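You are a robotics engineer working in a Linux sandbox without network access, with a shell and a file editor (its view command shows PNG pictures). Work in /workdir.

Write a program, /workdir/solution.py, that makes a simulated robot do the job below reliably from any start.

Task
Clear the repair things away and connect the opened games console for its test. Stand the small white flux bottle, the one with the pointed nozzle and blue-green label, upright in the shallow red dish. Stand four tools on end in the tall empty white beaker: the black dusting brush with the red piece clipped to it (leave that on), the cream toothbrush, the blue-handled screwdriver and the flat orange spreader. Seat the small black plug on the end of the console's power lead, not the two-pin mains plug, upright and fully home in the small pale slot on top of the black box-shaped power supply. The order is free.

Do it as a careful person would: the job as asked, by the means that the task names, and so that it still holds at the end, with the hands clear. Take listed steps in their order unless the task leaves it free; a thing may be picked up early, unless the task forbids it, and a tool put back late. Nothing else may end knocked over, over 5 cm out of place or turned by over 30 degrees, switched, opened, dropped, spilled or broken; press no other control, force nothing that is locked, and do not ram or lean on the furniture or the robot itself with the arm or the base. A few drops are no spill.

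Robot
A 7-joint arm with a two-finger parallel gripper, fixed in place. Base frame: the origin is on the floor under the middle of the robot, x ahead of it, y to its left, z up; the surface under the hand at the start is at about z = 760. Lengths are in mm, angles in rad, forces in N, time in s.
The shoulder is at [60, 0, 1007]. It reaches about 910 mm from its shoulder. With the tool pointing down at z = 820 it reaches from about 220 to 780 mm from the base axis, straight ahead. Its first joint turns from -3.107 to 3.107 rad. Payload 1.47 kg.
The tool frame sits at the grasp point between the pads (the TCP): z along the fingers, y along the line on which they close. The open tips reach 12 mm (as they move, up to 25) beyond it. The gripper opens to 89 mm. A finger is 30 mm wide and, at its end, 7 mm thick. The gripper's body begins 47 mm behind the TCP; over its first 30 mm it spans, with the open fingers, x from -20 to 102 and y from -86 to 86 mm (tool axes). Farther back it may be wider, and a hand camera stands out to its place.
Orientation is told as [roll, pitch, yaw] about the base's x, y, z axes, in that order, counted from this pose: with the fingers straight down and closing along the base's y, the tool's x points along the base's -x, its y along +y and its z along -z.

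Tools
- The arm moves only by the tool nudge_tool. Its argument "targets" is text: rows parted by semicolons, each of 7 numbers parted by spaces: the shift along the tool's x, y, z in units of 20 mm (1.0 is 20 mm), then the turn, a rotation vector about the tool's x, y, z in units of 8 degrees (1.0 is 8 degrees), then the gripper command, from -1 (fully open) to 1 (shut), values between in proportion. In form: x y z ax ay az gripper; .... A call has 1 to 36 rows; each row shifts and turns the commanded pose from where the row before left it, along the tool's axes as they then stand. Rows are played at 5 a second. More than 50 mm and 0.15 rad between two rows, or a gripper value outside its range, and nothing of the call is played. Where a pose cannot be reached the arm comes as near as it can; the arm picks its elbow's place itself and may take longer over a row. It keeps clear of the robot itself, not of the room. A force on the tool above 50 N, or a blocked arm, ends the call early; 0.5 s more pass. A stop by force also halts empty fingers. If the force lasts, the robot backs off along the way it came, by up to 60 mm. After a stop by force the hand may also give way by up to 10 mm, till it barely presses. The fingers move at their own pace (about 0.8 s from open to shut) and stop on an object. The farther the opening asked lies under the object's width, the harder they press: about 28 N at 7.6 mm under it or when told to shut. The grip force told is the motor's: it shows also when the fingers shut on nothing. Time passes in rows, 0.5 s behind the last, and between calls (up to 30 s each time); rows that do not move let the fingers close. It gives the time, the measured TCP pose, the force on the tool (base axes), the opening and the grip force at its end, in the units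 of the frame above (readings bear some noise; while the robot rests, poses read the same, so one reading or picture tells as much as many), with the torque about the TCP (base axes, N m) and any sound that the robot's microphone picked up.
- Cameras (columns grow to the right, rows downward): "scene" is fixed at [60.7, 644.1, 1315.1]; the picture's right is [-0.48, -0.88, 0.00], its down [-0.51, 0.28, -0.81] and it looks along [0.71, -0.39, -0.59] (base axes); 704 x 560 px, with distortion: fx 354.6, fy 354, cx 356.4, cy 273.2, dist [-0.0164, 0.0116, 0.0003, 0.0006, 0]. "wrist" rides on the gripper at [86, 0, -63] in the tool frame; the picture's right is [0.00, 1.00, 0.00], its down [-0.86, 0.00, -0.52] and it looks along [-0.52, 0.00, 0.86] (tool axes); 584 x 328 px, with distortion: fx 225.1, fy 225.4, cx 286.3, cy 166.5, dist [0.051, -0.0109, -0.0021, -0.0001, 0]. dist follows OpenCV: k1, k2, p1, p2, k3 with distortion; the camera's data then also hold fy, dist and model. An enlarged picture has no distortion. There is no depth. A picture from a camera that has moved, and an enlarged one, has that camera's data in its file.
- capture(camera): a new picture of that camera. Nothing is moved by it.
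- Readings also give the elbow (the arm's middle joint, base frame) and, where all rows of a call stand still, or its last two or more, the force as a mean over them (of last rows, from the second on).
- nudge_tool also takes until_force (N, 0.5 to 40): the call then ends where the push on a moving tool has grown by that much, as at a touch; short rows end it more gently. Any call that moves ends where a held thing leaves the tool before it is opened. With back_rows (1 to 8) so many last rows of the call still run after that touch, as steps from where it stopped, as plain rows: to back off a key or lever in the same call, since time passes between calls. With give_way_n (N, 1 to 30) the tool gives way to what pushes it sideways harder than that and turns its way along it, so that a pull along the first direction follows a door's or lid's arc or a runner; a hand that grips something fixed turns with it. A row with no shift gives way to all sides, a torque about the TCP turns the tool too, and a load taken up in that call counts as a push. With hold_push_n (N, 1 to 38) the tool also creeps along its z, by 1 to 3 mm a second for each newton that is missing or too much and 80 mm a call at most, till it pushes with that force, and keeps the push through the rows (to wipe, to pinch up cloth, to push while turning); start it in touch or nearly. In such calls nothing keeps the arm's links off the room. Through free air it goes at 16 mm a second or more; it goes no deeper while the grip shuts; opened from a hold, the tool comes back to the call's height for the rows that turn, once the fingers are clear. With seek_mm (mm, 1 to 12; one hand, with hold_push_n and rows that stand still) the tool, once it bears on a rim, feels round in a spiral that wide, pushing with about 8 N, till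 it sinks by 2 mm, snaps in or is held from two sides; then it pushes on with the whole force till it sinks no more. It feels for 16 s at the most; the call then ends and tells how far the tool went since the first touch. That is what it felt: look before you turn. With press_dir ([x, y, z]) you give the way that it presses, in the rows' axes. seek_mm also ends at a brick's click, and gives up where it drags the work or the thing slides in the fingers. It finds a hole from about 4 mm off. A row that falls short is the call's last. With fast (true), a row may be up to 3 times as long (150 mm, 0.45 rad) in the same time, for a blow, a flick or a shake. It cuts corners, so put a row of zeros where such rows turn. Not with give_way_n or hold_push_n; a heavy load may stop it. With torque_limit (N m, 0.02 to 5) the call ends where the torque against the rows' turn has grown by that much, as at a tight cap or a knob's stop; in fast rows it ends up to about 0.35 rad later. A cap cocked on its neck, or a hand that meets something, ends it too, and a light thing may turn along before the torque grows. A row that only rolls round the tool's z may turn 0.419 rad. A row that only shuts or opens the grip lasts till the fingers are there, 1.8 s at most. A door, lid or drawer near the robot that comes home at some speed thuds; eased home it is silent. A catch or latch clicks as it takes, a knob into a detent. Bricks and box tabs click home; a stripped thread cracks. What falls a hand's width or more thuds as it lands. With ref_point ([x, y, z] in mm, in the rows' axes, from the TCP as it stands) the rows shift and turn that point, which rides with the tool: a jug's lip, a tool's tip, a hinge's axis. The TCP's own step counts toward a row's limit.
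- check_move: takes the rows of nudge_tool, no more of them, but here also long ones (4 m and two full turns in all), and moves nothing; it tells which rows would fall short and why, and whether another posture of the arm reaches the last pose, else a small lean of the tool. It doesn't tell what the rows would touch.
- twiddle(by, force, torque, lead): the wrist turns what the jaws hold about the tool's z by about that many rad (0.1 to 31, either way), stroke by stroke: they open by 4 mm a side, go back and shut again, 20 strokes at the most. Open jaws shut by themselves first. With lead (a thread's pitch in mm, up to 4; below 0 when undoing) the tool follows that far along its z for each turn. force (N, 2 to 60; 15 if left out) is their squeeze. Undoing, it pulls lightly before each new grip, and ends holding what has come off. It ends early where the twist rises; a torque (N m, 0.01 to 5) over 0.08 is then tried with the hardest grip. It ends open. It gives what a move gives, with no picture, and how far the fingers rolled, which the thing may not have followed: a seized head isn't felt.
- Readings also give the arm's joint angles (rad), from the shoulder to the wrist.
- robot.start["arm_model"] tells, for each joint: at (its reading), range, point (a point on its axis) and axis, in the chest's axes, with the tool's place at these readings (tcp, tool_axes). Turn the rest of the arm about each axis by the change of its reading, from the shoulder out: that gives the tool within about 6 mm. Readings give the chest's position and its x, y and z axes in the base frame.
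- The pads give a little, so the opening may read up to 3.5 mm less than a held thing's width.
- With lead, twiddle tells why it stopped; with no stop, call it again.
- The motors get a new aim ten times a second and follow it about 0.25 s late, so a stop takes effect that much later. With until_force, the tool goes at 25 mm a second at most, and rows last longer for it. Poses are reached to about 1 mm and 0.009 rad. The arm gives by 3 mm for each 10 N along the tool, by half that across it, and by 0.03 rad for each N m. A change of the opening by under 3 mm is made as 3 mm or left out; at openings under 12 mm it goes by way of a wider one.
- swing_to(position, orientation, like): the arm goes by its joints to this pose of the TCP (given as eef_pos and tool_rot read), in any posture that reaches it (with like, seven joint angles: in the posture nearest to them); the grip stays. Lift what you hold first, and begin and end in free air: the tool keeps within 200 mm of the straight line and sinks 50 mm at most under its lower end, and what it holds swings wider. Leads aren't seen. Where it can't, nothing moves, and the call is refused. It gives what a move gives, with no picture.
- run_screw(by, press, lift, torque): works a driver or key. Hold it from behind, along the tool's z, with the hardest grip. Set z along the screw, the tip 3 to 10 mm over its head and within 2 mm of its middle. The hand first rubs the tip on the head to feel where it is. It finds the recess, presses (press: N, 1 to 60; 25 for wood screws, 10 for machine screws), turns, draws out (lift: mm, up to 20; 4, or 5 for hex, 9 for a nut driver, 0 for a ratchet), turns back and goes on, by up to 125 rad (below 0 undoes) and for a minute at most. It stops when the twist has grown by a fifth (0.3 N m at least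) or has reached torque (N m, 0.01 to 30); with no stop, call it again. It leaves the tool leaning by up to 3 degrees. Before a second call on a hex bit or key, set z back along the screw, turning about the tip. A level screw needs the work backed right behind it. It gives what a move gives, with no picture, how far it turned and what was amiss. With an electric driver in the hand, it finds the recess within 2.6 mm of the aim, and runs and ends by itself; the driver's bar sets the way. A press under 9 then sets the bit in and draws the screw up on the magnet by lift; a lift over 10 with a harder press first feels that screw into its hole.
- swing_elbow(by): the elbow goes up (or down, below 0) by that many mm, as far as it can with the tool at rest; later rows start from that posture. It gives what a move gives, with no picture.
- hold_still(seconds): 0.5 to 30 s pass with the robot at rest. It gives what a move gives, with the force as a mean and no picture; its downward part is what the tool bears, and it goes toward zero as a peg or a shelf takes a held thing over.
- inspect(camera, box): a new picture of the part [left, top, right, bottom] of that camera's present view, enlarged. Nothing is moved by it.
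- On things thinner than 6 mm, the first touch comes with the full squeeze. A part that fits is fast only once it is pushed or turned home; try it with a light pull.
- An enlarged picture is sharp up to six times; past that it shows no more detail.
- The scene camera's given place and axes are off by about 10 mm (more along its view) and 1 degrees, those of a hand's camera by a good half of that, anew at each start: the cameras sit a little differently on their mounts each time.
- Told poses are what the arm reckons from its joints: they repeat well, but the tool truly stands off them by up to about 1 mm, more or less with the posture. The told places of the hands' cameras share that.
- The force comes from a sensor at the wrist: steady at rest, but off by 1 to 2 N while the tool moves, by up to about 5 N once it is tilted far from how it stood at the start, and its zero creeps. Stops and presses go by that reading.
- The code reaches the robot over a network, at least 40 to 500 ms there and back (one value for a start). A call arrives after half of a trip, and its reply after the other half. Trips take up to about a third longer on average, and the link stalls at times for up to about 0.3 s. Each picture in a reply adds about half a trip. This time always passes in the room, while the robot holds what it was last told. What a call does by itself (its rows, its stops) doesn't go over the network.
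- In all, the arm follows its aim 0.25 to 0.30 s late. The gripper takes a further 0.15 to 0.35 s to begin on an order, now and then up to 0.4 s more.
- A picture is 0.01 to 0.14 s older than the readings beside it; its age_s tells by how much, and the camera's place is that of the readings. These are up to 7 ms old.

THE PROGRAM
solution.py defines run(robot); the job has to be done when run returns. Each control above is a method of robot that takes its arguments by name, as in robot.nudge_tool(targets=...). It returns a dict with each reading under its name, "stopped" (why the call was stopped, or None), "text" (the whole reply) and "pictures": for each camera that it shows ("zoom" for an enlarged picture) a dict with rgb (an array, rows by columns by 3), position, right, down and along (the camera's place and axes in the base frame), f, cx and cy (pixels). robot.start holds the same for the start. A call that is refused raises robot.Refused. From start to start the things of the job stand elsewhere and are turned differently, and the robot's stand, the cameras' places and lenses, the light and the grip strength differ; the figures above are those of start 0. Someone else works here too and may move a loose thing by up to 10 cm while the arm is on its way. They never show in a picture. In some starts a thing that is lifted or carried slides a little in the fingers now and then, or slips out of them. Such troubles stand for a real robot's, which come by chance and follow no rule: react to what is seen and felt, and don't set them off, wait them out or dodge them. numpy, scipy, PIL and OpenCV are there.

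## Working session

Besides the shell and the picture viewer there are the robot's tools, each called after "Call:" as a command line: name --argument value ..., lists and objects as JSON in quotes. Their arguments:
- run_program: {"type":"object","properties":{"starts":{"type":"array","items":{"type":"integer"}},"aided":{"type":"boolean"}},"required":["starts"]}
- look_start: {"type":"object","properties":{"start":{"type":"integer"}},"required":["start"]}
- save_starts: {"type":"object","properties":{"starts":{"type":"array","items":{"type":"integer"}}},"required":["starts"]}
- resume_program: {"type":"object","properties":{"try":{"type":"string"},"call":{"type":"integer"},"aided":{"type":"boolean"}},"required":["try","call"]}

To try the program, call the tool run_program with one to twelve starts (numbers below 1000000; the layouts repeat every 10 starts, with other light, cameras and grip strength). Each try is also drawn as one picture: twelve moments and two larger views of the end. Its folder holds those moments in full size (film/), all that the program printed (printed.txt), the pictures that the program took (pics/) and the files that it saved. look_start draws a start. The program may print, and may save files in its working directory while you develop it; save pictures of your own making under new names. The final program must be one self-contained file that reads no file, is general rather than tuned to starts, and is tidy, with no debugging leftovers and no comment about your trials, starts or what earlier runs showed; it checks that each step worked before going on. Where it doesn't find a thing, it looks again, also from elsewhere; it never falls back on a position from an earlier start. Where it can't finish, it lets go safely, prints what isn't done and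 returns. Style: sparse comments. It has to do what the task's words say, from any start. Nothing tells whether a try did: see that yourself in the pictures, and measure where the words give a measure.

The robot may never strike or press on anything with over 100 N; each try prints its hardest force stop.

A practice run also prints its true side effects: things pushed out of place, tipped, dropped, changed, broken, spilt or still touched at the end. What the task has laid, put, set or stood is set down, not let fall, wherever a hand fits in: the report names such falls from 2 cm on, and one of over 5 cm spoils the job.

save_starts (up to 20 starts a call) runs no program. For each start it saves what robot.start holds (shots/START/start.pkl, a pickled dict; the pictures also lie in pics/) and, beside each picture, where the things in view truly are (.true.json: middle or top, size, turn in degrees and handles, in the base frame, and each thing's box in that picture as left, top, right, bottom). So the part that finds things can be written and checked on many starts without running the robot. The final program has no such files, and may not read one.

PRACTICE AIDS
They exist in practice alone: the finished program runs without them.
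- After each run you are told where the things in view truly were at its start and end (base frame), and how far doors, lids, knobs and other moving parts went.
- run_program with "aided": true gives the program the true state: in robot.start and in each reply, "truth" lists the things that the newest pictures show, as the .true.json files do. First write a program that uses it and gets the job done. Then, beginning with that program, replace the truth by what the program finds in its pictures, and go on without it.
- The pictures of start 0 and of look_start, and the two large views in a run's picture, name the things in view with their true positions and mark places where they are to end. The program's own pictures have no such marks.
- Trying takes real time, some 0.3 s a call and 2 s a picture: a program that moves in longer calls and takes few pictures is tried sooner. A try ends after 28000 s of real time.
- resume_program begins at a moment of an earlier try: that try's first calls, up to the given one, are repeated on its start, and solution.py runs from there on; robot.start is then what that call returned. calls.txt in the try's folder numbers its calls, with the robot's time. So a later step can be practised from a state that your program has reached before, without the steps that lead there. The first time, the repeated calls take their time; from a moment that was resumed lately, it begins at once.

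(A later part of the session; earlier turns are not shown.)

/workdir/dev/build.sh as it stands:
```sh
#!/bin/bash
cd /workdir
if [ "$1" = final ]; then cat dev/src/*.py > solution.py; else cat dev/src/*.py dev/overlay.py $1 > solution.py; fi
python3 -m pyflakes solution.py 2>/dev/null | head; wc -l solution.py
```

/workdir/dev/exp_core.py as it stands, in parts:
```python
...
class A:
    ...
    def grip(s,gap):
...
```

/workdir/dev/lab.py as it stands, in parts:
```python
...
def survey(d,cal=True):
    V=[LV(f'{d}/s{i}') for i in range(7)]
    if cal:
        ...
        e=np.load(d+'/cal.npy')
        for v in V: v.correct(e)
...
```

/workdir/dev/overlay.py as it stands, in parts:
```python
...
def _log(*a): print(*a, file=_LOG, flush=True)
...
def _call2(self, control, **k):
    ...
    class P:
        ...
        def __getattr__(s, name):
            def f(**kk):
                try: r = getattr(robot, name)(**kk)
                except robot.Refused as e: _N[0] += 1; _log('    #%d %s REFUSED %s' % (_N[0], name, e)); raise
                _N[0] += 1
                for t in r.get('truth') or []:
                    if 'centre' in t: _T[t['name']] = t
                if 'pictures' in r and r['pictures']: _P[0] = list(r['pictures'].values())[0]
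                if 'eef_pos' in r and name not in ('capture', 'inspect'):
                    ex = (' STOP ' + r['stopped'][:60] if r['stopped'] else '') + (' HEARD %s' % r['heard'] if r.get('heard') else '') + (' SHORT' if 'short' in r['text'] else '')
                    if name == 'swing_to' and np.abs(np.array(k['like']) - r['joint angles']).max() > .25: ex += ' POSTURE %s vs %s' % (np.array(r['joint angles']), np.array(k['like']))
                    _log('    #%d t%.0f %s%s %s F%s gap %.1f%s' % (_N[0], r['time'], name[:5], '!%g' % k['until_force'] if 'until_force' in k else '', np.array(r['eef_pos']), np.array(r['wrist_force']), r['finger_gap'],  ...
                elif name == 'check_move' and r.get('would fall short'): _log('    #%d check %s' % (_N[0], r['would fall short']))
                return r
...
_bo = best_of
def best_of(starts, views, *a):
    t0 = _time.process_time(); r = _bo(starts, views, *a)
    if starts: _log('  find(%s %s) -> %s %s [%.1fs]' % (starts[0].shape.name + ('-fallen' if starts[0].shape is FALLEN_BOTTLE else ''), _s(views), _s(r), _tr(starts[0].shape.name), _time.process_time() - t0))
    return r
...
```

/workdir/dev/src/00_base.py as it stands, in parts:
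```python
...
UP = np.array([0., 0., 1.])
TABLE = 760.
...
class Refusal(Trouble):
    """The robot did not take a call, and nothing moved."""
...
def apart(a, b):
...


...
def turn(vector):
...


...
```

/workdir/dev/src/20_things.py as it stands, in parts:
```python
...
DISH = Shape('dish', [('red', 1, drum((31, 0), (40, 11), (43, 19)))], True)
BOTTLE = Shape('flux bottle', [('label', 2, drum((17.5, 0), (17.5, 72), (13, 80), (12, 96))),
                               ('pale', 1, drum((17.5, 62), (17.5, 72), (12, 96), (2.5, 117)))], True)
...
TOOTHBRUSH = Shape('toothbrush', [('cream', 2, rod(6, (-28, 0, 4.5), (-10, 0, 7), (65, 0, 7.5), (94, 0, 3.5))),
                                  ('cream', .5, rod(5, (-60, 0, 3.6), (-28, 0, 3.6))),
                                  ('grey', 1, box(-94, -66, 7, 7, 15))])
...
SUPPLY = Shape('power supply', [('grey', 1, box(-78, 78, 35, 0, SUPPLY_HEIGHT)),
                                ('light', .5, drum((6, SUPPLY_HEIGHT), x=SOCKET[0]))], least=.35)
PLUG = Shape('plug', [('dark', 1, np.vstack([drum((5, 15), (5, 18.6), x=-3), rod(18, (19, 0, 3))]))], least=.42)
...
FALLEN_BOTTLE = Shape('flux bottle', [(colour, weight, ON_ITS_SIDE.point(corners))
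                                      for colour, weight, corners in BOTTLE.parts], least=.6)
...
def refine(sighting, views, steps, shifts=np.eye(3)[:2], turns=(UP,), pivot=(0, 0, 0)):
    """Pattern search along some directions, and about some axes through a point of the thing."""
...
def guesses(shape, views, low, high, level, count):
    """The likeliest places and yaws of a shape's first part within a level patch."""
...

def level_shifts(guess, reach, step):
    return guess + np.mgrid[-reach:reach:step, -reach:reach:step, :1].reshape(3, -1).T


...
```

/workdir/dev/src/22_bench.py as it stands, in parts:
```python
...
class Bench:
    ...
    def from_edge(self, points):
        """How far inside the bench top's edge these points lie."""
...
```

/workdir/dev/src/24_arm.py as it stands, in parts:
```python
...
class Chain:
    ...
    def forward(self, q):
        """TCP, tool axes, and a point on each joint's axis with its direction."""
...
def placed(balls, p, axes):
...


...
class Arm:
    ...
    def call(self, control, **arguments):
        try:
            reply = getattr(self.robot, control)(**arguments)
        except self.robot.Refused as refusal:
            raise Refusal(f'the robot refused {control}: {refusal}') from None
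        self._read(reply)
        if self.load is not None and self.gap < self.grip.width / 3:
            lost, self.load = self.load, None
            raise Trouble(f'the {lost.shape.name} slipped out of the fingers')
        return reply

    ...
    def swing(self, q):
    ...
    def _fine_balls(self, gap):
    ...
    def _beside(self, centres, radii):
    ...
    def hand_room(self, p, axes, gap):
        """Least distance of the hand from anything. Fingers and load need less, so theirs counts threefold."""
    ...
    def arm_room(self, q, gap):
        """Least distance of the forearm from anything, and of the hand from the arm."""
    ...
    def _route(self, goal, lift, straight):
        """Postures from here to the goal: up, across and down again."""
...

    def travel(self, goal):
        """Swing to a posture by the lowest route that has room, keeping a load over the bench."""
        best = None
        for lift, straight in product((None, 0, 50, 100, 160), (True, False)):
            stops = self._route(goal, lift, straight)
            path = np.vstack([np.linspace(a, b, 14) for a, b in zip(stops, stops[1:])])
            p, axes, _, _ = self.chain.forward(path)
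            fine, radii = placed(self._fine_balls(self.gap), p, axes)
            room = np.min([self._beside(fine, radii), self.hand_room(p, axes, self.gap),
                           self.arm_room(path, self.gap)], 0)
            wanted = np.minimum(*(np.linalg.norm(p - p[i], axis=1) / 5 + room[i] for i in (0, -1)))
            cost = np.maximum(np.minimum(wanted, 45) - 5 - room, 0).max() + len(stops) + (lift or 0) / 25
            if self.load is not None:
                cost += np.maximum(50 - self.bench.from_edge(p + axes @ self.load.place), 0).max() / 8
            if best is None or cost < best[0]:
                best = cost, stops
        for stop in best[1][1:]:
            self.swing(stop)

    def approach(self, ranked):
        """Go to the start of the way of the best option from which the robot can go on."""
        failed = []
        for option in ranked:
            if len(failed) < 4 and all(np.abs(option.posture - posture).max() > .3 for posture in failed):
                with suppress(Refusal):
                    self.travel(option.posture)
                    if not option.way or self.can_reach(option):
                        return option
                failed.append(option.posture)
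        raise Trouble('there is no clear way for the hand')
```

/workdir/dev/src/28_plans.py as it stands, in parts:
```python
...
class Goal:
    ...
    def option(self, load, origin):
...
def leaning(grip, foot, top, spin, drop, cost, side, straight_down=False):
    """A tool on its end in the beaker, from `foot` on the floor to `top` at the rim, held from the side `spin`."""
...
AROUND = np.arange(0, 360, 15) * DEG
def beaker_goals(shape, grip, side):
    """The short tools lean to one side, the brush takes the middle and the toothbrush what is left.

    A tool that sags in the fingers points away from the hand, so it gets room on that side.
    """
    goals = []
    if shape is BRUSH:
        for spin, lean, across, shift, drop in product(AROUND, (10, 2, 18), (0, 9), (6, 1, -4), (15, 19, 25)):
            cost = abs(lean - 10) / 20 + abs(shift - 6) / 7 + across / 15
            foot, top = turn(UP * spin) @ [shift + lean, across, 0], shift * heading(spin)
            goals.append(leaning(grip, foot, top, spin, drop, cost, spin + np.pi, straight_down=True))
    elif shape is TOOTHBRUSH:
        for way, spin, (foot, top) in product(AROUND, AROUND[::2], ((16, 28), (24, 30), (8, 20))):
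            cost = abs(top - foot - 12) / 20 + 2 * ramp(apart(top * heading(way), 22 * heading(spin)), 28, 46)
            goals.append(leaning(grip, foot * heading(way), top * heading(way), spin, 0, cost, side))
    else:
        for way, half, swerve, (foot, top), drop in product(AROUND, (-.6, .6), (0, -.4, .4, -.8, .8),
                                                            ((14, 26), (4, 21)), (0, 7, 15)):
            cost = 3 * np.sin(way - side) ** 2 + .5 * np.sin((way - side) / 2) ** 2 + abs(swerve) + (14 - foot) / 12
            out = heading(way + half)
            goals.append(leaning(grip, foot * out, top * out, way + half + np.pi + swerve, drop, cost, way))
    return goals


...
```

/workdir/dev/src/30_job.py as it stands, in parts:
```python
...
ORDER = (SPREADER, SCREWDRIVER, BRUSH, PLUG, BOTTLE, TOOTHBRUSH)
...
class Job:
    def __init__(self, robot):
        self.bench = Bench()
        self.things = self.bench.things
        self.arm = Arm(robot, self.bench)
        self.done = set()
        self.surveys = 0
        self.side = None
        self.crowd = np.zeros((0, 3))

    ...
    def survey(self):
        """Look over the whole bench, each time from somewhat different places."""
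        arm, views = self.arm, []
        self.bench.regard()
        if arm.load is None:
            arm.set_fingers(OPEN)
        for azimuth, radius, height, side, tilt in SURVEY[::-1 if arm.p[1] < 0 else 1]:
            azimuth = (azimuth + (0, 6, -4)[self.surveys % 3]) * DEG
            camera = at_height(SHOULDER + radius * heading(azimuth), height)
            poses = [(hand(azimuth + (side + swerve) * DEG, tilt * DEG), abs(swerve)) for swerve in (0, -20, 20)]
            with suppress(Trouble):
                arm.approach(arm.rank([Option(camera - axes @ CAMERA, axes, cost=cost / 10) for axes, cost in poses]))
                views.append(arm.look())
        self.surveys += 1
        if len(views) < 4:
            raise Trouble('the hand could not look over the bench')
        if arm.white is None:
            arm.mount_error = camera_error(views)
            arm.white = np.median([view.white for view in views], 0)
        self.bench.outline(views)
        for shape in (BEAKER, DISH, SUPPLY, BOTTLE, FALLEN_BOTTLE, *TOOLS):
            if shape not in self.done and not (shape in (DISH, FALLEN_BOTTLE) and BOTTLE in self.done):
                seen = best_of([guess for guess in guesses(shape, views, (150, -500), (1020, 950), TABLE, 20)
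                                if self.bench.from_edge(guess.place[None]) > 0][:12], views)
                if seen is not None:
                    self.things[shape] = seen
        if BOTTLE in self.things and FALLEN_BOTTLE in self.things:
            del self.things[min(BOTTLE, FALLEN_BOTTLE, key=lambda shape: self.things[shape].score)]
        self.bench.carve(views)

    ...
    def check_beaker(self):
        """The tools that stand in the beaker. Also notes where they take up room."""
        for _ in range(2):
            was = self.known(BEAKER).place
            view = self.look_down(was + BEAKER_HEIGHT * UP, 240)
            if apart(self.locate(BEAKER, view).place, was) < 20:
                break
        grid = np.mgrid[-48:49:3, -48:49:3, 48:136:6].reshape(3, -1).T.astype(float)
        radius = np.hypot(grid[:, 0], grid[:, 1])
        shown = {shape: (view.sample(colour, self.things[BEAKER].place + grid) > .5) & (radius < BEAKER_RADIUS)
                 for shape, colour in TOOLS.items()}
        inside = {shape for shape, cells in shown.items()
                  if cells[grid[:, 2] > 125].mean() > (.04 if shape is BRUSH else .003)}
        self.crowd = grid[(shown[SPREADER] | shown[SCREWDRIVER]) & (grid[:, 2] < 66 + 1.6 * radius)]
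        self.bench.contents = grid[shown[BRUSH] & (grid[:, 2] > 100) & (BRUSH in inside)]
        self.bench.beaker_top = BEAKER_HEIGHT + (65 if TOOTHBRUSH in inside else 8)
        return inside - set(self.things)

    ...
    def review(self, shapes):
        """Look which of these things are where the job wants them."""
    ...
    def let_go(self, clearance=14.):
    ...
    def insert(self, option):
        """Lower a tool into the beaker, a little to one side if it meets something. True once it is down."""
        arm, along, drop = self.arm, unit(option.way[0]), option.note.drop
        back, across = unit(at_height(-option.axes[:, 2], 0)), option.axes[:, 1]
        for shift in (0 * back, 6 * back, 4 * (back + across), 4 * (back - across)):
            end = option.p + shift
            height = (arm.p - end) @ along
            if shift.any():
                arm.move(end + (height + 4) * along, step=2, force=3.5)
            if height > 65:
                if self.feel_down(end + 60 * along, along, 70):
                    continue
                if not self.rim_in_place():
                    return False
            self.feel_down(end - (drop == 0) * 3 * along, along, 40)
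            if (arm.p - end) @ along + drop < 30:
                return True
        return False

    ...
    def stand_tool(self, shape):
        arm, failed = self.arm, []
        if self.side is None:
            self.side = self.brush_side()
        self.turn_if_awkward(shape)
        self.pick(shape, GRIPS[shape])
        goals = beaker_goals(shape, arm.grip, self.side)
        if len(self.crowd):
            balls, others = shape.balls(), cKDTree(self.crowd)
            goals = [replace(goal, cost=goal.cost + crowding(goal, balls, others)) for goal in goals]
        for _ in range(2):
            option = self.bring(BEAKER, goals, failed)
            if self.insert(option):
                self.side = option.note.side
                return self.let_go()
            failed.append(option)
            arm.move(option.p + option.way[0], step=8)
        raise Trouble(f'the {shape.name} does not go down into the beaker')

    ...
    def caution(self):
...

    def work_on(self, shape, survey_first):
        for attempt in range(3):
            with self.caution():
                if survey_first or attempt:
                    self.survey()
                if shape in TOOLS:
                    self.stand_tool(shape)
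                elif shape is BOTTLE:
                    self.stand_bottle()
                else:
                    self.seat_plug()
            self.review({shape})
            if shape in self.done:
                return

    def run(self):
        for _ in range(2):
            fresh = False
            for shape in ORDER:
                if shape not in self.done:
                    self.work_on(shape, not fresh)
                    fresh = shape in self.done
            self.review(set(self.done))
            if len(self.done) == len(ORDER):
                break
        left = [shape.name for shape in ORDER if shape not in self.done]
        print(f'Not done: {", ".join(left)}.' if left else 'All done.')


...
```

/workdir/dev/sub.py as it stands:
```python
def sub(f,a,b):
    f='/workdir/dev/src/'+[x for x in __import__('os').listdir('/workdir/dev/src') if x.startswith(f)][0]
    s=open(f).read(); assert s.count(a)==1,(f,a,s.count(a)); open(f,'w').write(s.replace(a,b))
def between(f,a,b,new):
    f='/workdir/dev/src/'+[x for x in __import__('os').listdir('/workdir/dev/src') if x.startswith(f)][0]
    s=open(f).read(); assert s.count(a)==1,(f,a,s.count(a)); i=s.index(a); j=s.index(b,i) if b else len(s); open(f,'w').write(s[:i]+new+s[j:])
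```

```bash
cd /workdir && python3 - <<'EOF'
exec(open('dev/sub.py').read())
sub('28',"(10, 2, 18), (0, 9), (6, 1, -4), (15, 19, 25)","(11, 3, 19), (0, 9), (2, -3), (15, 19, 25)")
sub('28',"abs(lean - 10) / 20 + abs(shift - 6) / 7 + across / 15","abs(lean - 11) / 20 + abs(shift - 2) / 7 + across / 15")
between('28',"        for way, half, swerve, (foot, top), drop in product(","    return goals","""        for way, half, swerve, (foot, top), drop in product(AROUND, (-1, 1), (0, -.4, .4, -.8, .8),
                                                            ((4, 22), (-4, 16)), (0, 7, 15)):
            cost = 3 * np.sin(way - side) ** 2 + .5 * np.sin((way - side) / 2) ** 2 + abs(swerve) + (4 - foot) / 10
            ends = np.array([[foot, 11 * half, 0], [top, 14 * half, 0]]) @ turn(UP * way).T
            goals.append(leaning(grip, *ends, way + .3 * half + np.pi + swerve, drop, cost, way))
""")
sub('24',"""        if self.load is not None and self.gap < self.grip.width / 3:""","""        if self.load is not None and (self.gap < self.grip.width / 3 or 'left the tool' in str(reply.get('stopped'))):""")
between('24',"    def travel(self, goal):","    def approach","""    def _route_cost(self, stops):
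        path = np.vstack([np.linspace(a, b, 14) for a, b in zip(stops, stops[1:])])
        p, axes, _, _ = self.chain.forward(path)
        room = np.min([self._beside(*placed(self._fine_balls(self.gap), p, axes)), self.hand_room(p, axes, self.gap),
                       self.arm_room(path, self.gap)], 0)
        wanted = np.minimum(*(np.linalg.norm(p - p[i], axis=1) / 5 + room[i] for i in (0, -1)))
        cost = np.maximum(np.minimum(wanted, 45) - 5 - room, 0).max() + len(stops)
        if self.load is not None:
            cost += np.maximum(50 - self.bench.from_edge(p + axes @ self.load.place), 0).max() / 8
        return cost

    def travel(self, goal):
        \"\"\"Swing to a posture by the lowest route that has room, keeping a load over the bench.\"\"\"
        refused = []
        for _ in range(4):
            routes = [(self._route(goal, lift, straight), (lift or 0) / 25)
                      for lift, straight in product((None, 0, 50, 100, 160), (True, False))]
            costs = [self._route_cost(stops) + extra
                     + 12 * sum(np.abs(stops[1] - stop).max() < .08 for stop in refused) for stops, extra in routes]
            for stop in routes[np.argmin(costs)][0][1:]:
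                try:
                    self.swing(stop)
                except Refusal:
                    refused.append(stop)
                    break
            else:
                return
        raise Refusal('the arm found no way')

""")
sub('30',"""            if shape not in self.done and not (shape in (DISH, FALLEN_BOTTLE) and BOTTLE in self.done):
                seen = best_of([guess for guess in guesses(shape, views, (150, -500), (1020, 950), TABLE, 20)
                                if self.bench.from_edge(guess.place[None]) > 0][:12], views)
                if seen is not None:
                    self.things[shape] = seen
""","""            if {DISH: BOTTLE, FALLEN_BOTTLE: BOTTLE, SUPPLY: PLUG}.get(shape, shape) not in self.done:
                starts = [guess for guess in guesses(shape, views, (150, -500), (1020, 950), TABLE, 20)
                          if self.bench.from_edge(guess.place[None]) > 0]
                seen = best_of(starts[:12], views, self.things.get(shape))
                if seen is not None:
                    self.things[shape] = seen
                elif shape in self.stowed:
                    self.done.add(shape)
""")
between('20','def best_of(','def level_shifts','''def best_of(starts, views, was=None, within=np.inf):
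    """The best sighting that these guesses lead to, or None if there is no good one.

    An earlier sighting is a guess too, and where a thing's ends look alike it tells which way the thing points.
    """
    def merit(seen):
        if was is None:
            return seen.score
        return (apart(seen.place, was.place) < within) * (seen.score + .08 * (seen.axes[:, 0] @ was.axes[:, 0] > .8))

    found = [refine(start, views, (3, 1.5, .8)) for start in (*starts, was) if start is not None]
    if not found:
        return None
    best = max(found, key=merit)
    ends = [best] if best.shape.round else [best, replace(best, axes=turn(UP * np.pi) @ best.axes)]
    best = max((refine(end, views, (3, 1.5, .8, .3)) for end in ends), key=merit)
    return best if min(best.score, merit(best)) > best.shape.least else None


def find_near(was, view, within):
    starts = guesses(was.shape, [view], was.place - within - 70, was.place + within + 70, was.place[2], 5)
    return best_of(starts, [view], was, within)


''')
sub('30',"""        self.done = set()
""","""        self.done, self.stowed = set(), set()
""")
sub('30',"(65 if TOOTHBRUSH in inside else 8)","(65 if TOOTHBRUSH in inside | self.stowed else 8)")
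sub('30',"""                self.side = option.note.side
                return self.let_go()
""","""                self.side = option.note.side
                self.stowed.add(shape)
                return self.let_go()
""")
sub('30',"""        arm, failed = self.arm, []
        if self.side is None:""","""        arm, failed = self.arm, []
        self.stowed.discard(shape)
        if self.side is None:""")
sub('30',"""        for shift in (0 * back, 6 * back, 4 * (back + across), 4 * (back - across)):
            end = option.p + shift
            height = (arm.p - end) @ along
            if shift.any():""","""        for shift in np.array([(0, 0), (0, 3), (0, -3), (5, 0), (-4, 0), (-2, 5), (-2, -5)]) @ [back, across]:
            end = option.p + shift
            height = (arm.p - end) @ along
            if shift.any():""")
between('30',"    def work_on(","        left = [","""    def work_on(self, shape, survey_first):
        step = {BOTTLE: self.stand_bottle, PLUG: self.seat_plug}.get(shape, lambda: self.stand_tool(shape))
        for attempt in range(4):
            with self.caution():
                if survey_first or attempt:
                    self.survey()
                if shape in self.done:
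                    return
                step()
            self.review({shape})
            if shape in self.done:
                return

    def run(self):
        for _ in range(2):
            fresh = False
            for shape in ORDER:
                if shape not in self.done:
                    self.work_on(shape, not fresh)
                    fresh = shape in self.done
            self.review(self.done & {PLUG, BOTTLE})
            if len(self.done) == len(ORDER):
                break
""")
s=open('dev/overlay.py').read()
s=s.replace("_log('    #%d %s REFUSED %s' % (_N[0], name, e))","_log('    #%d %s REFUSED %s' % (_N[0], name, e), self.p, np.array2string(self.q, precision=2), np.array(kk.get('position', 0)), np.array2string(np.array(kk.get('like', 0)), precision=2))")
s=s.replace("def best_of(starts, views, *a):\n    t0 = _time.process_time(); r = _bo(starts, views, *a)\n    if starts:","def best_of(starts, views, *a):\n    t0 = _time.process_time(); r = _bo(starts, views, *a); starts = starts or [x for x in a[:1] if x]\n    if starts:")
open('dev/overlay.py','w').write(s)
EOF
dev/build.sh
```

```text
1534 solution.py
```

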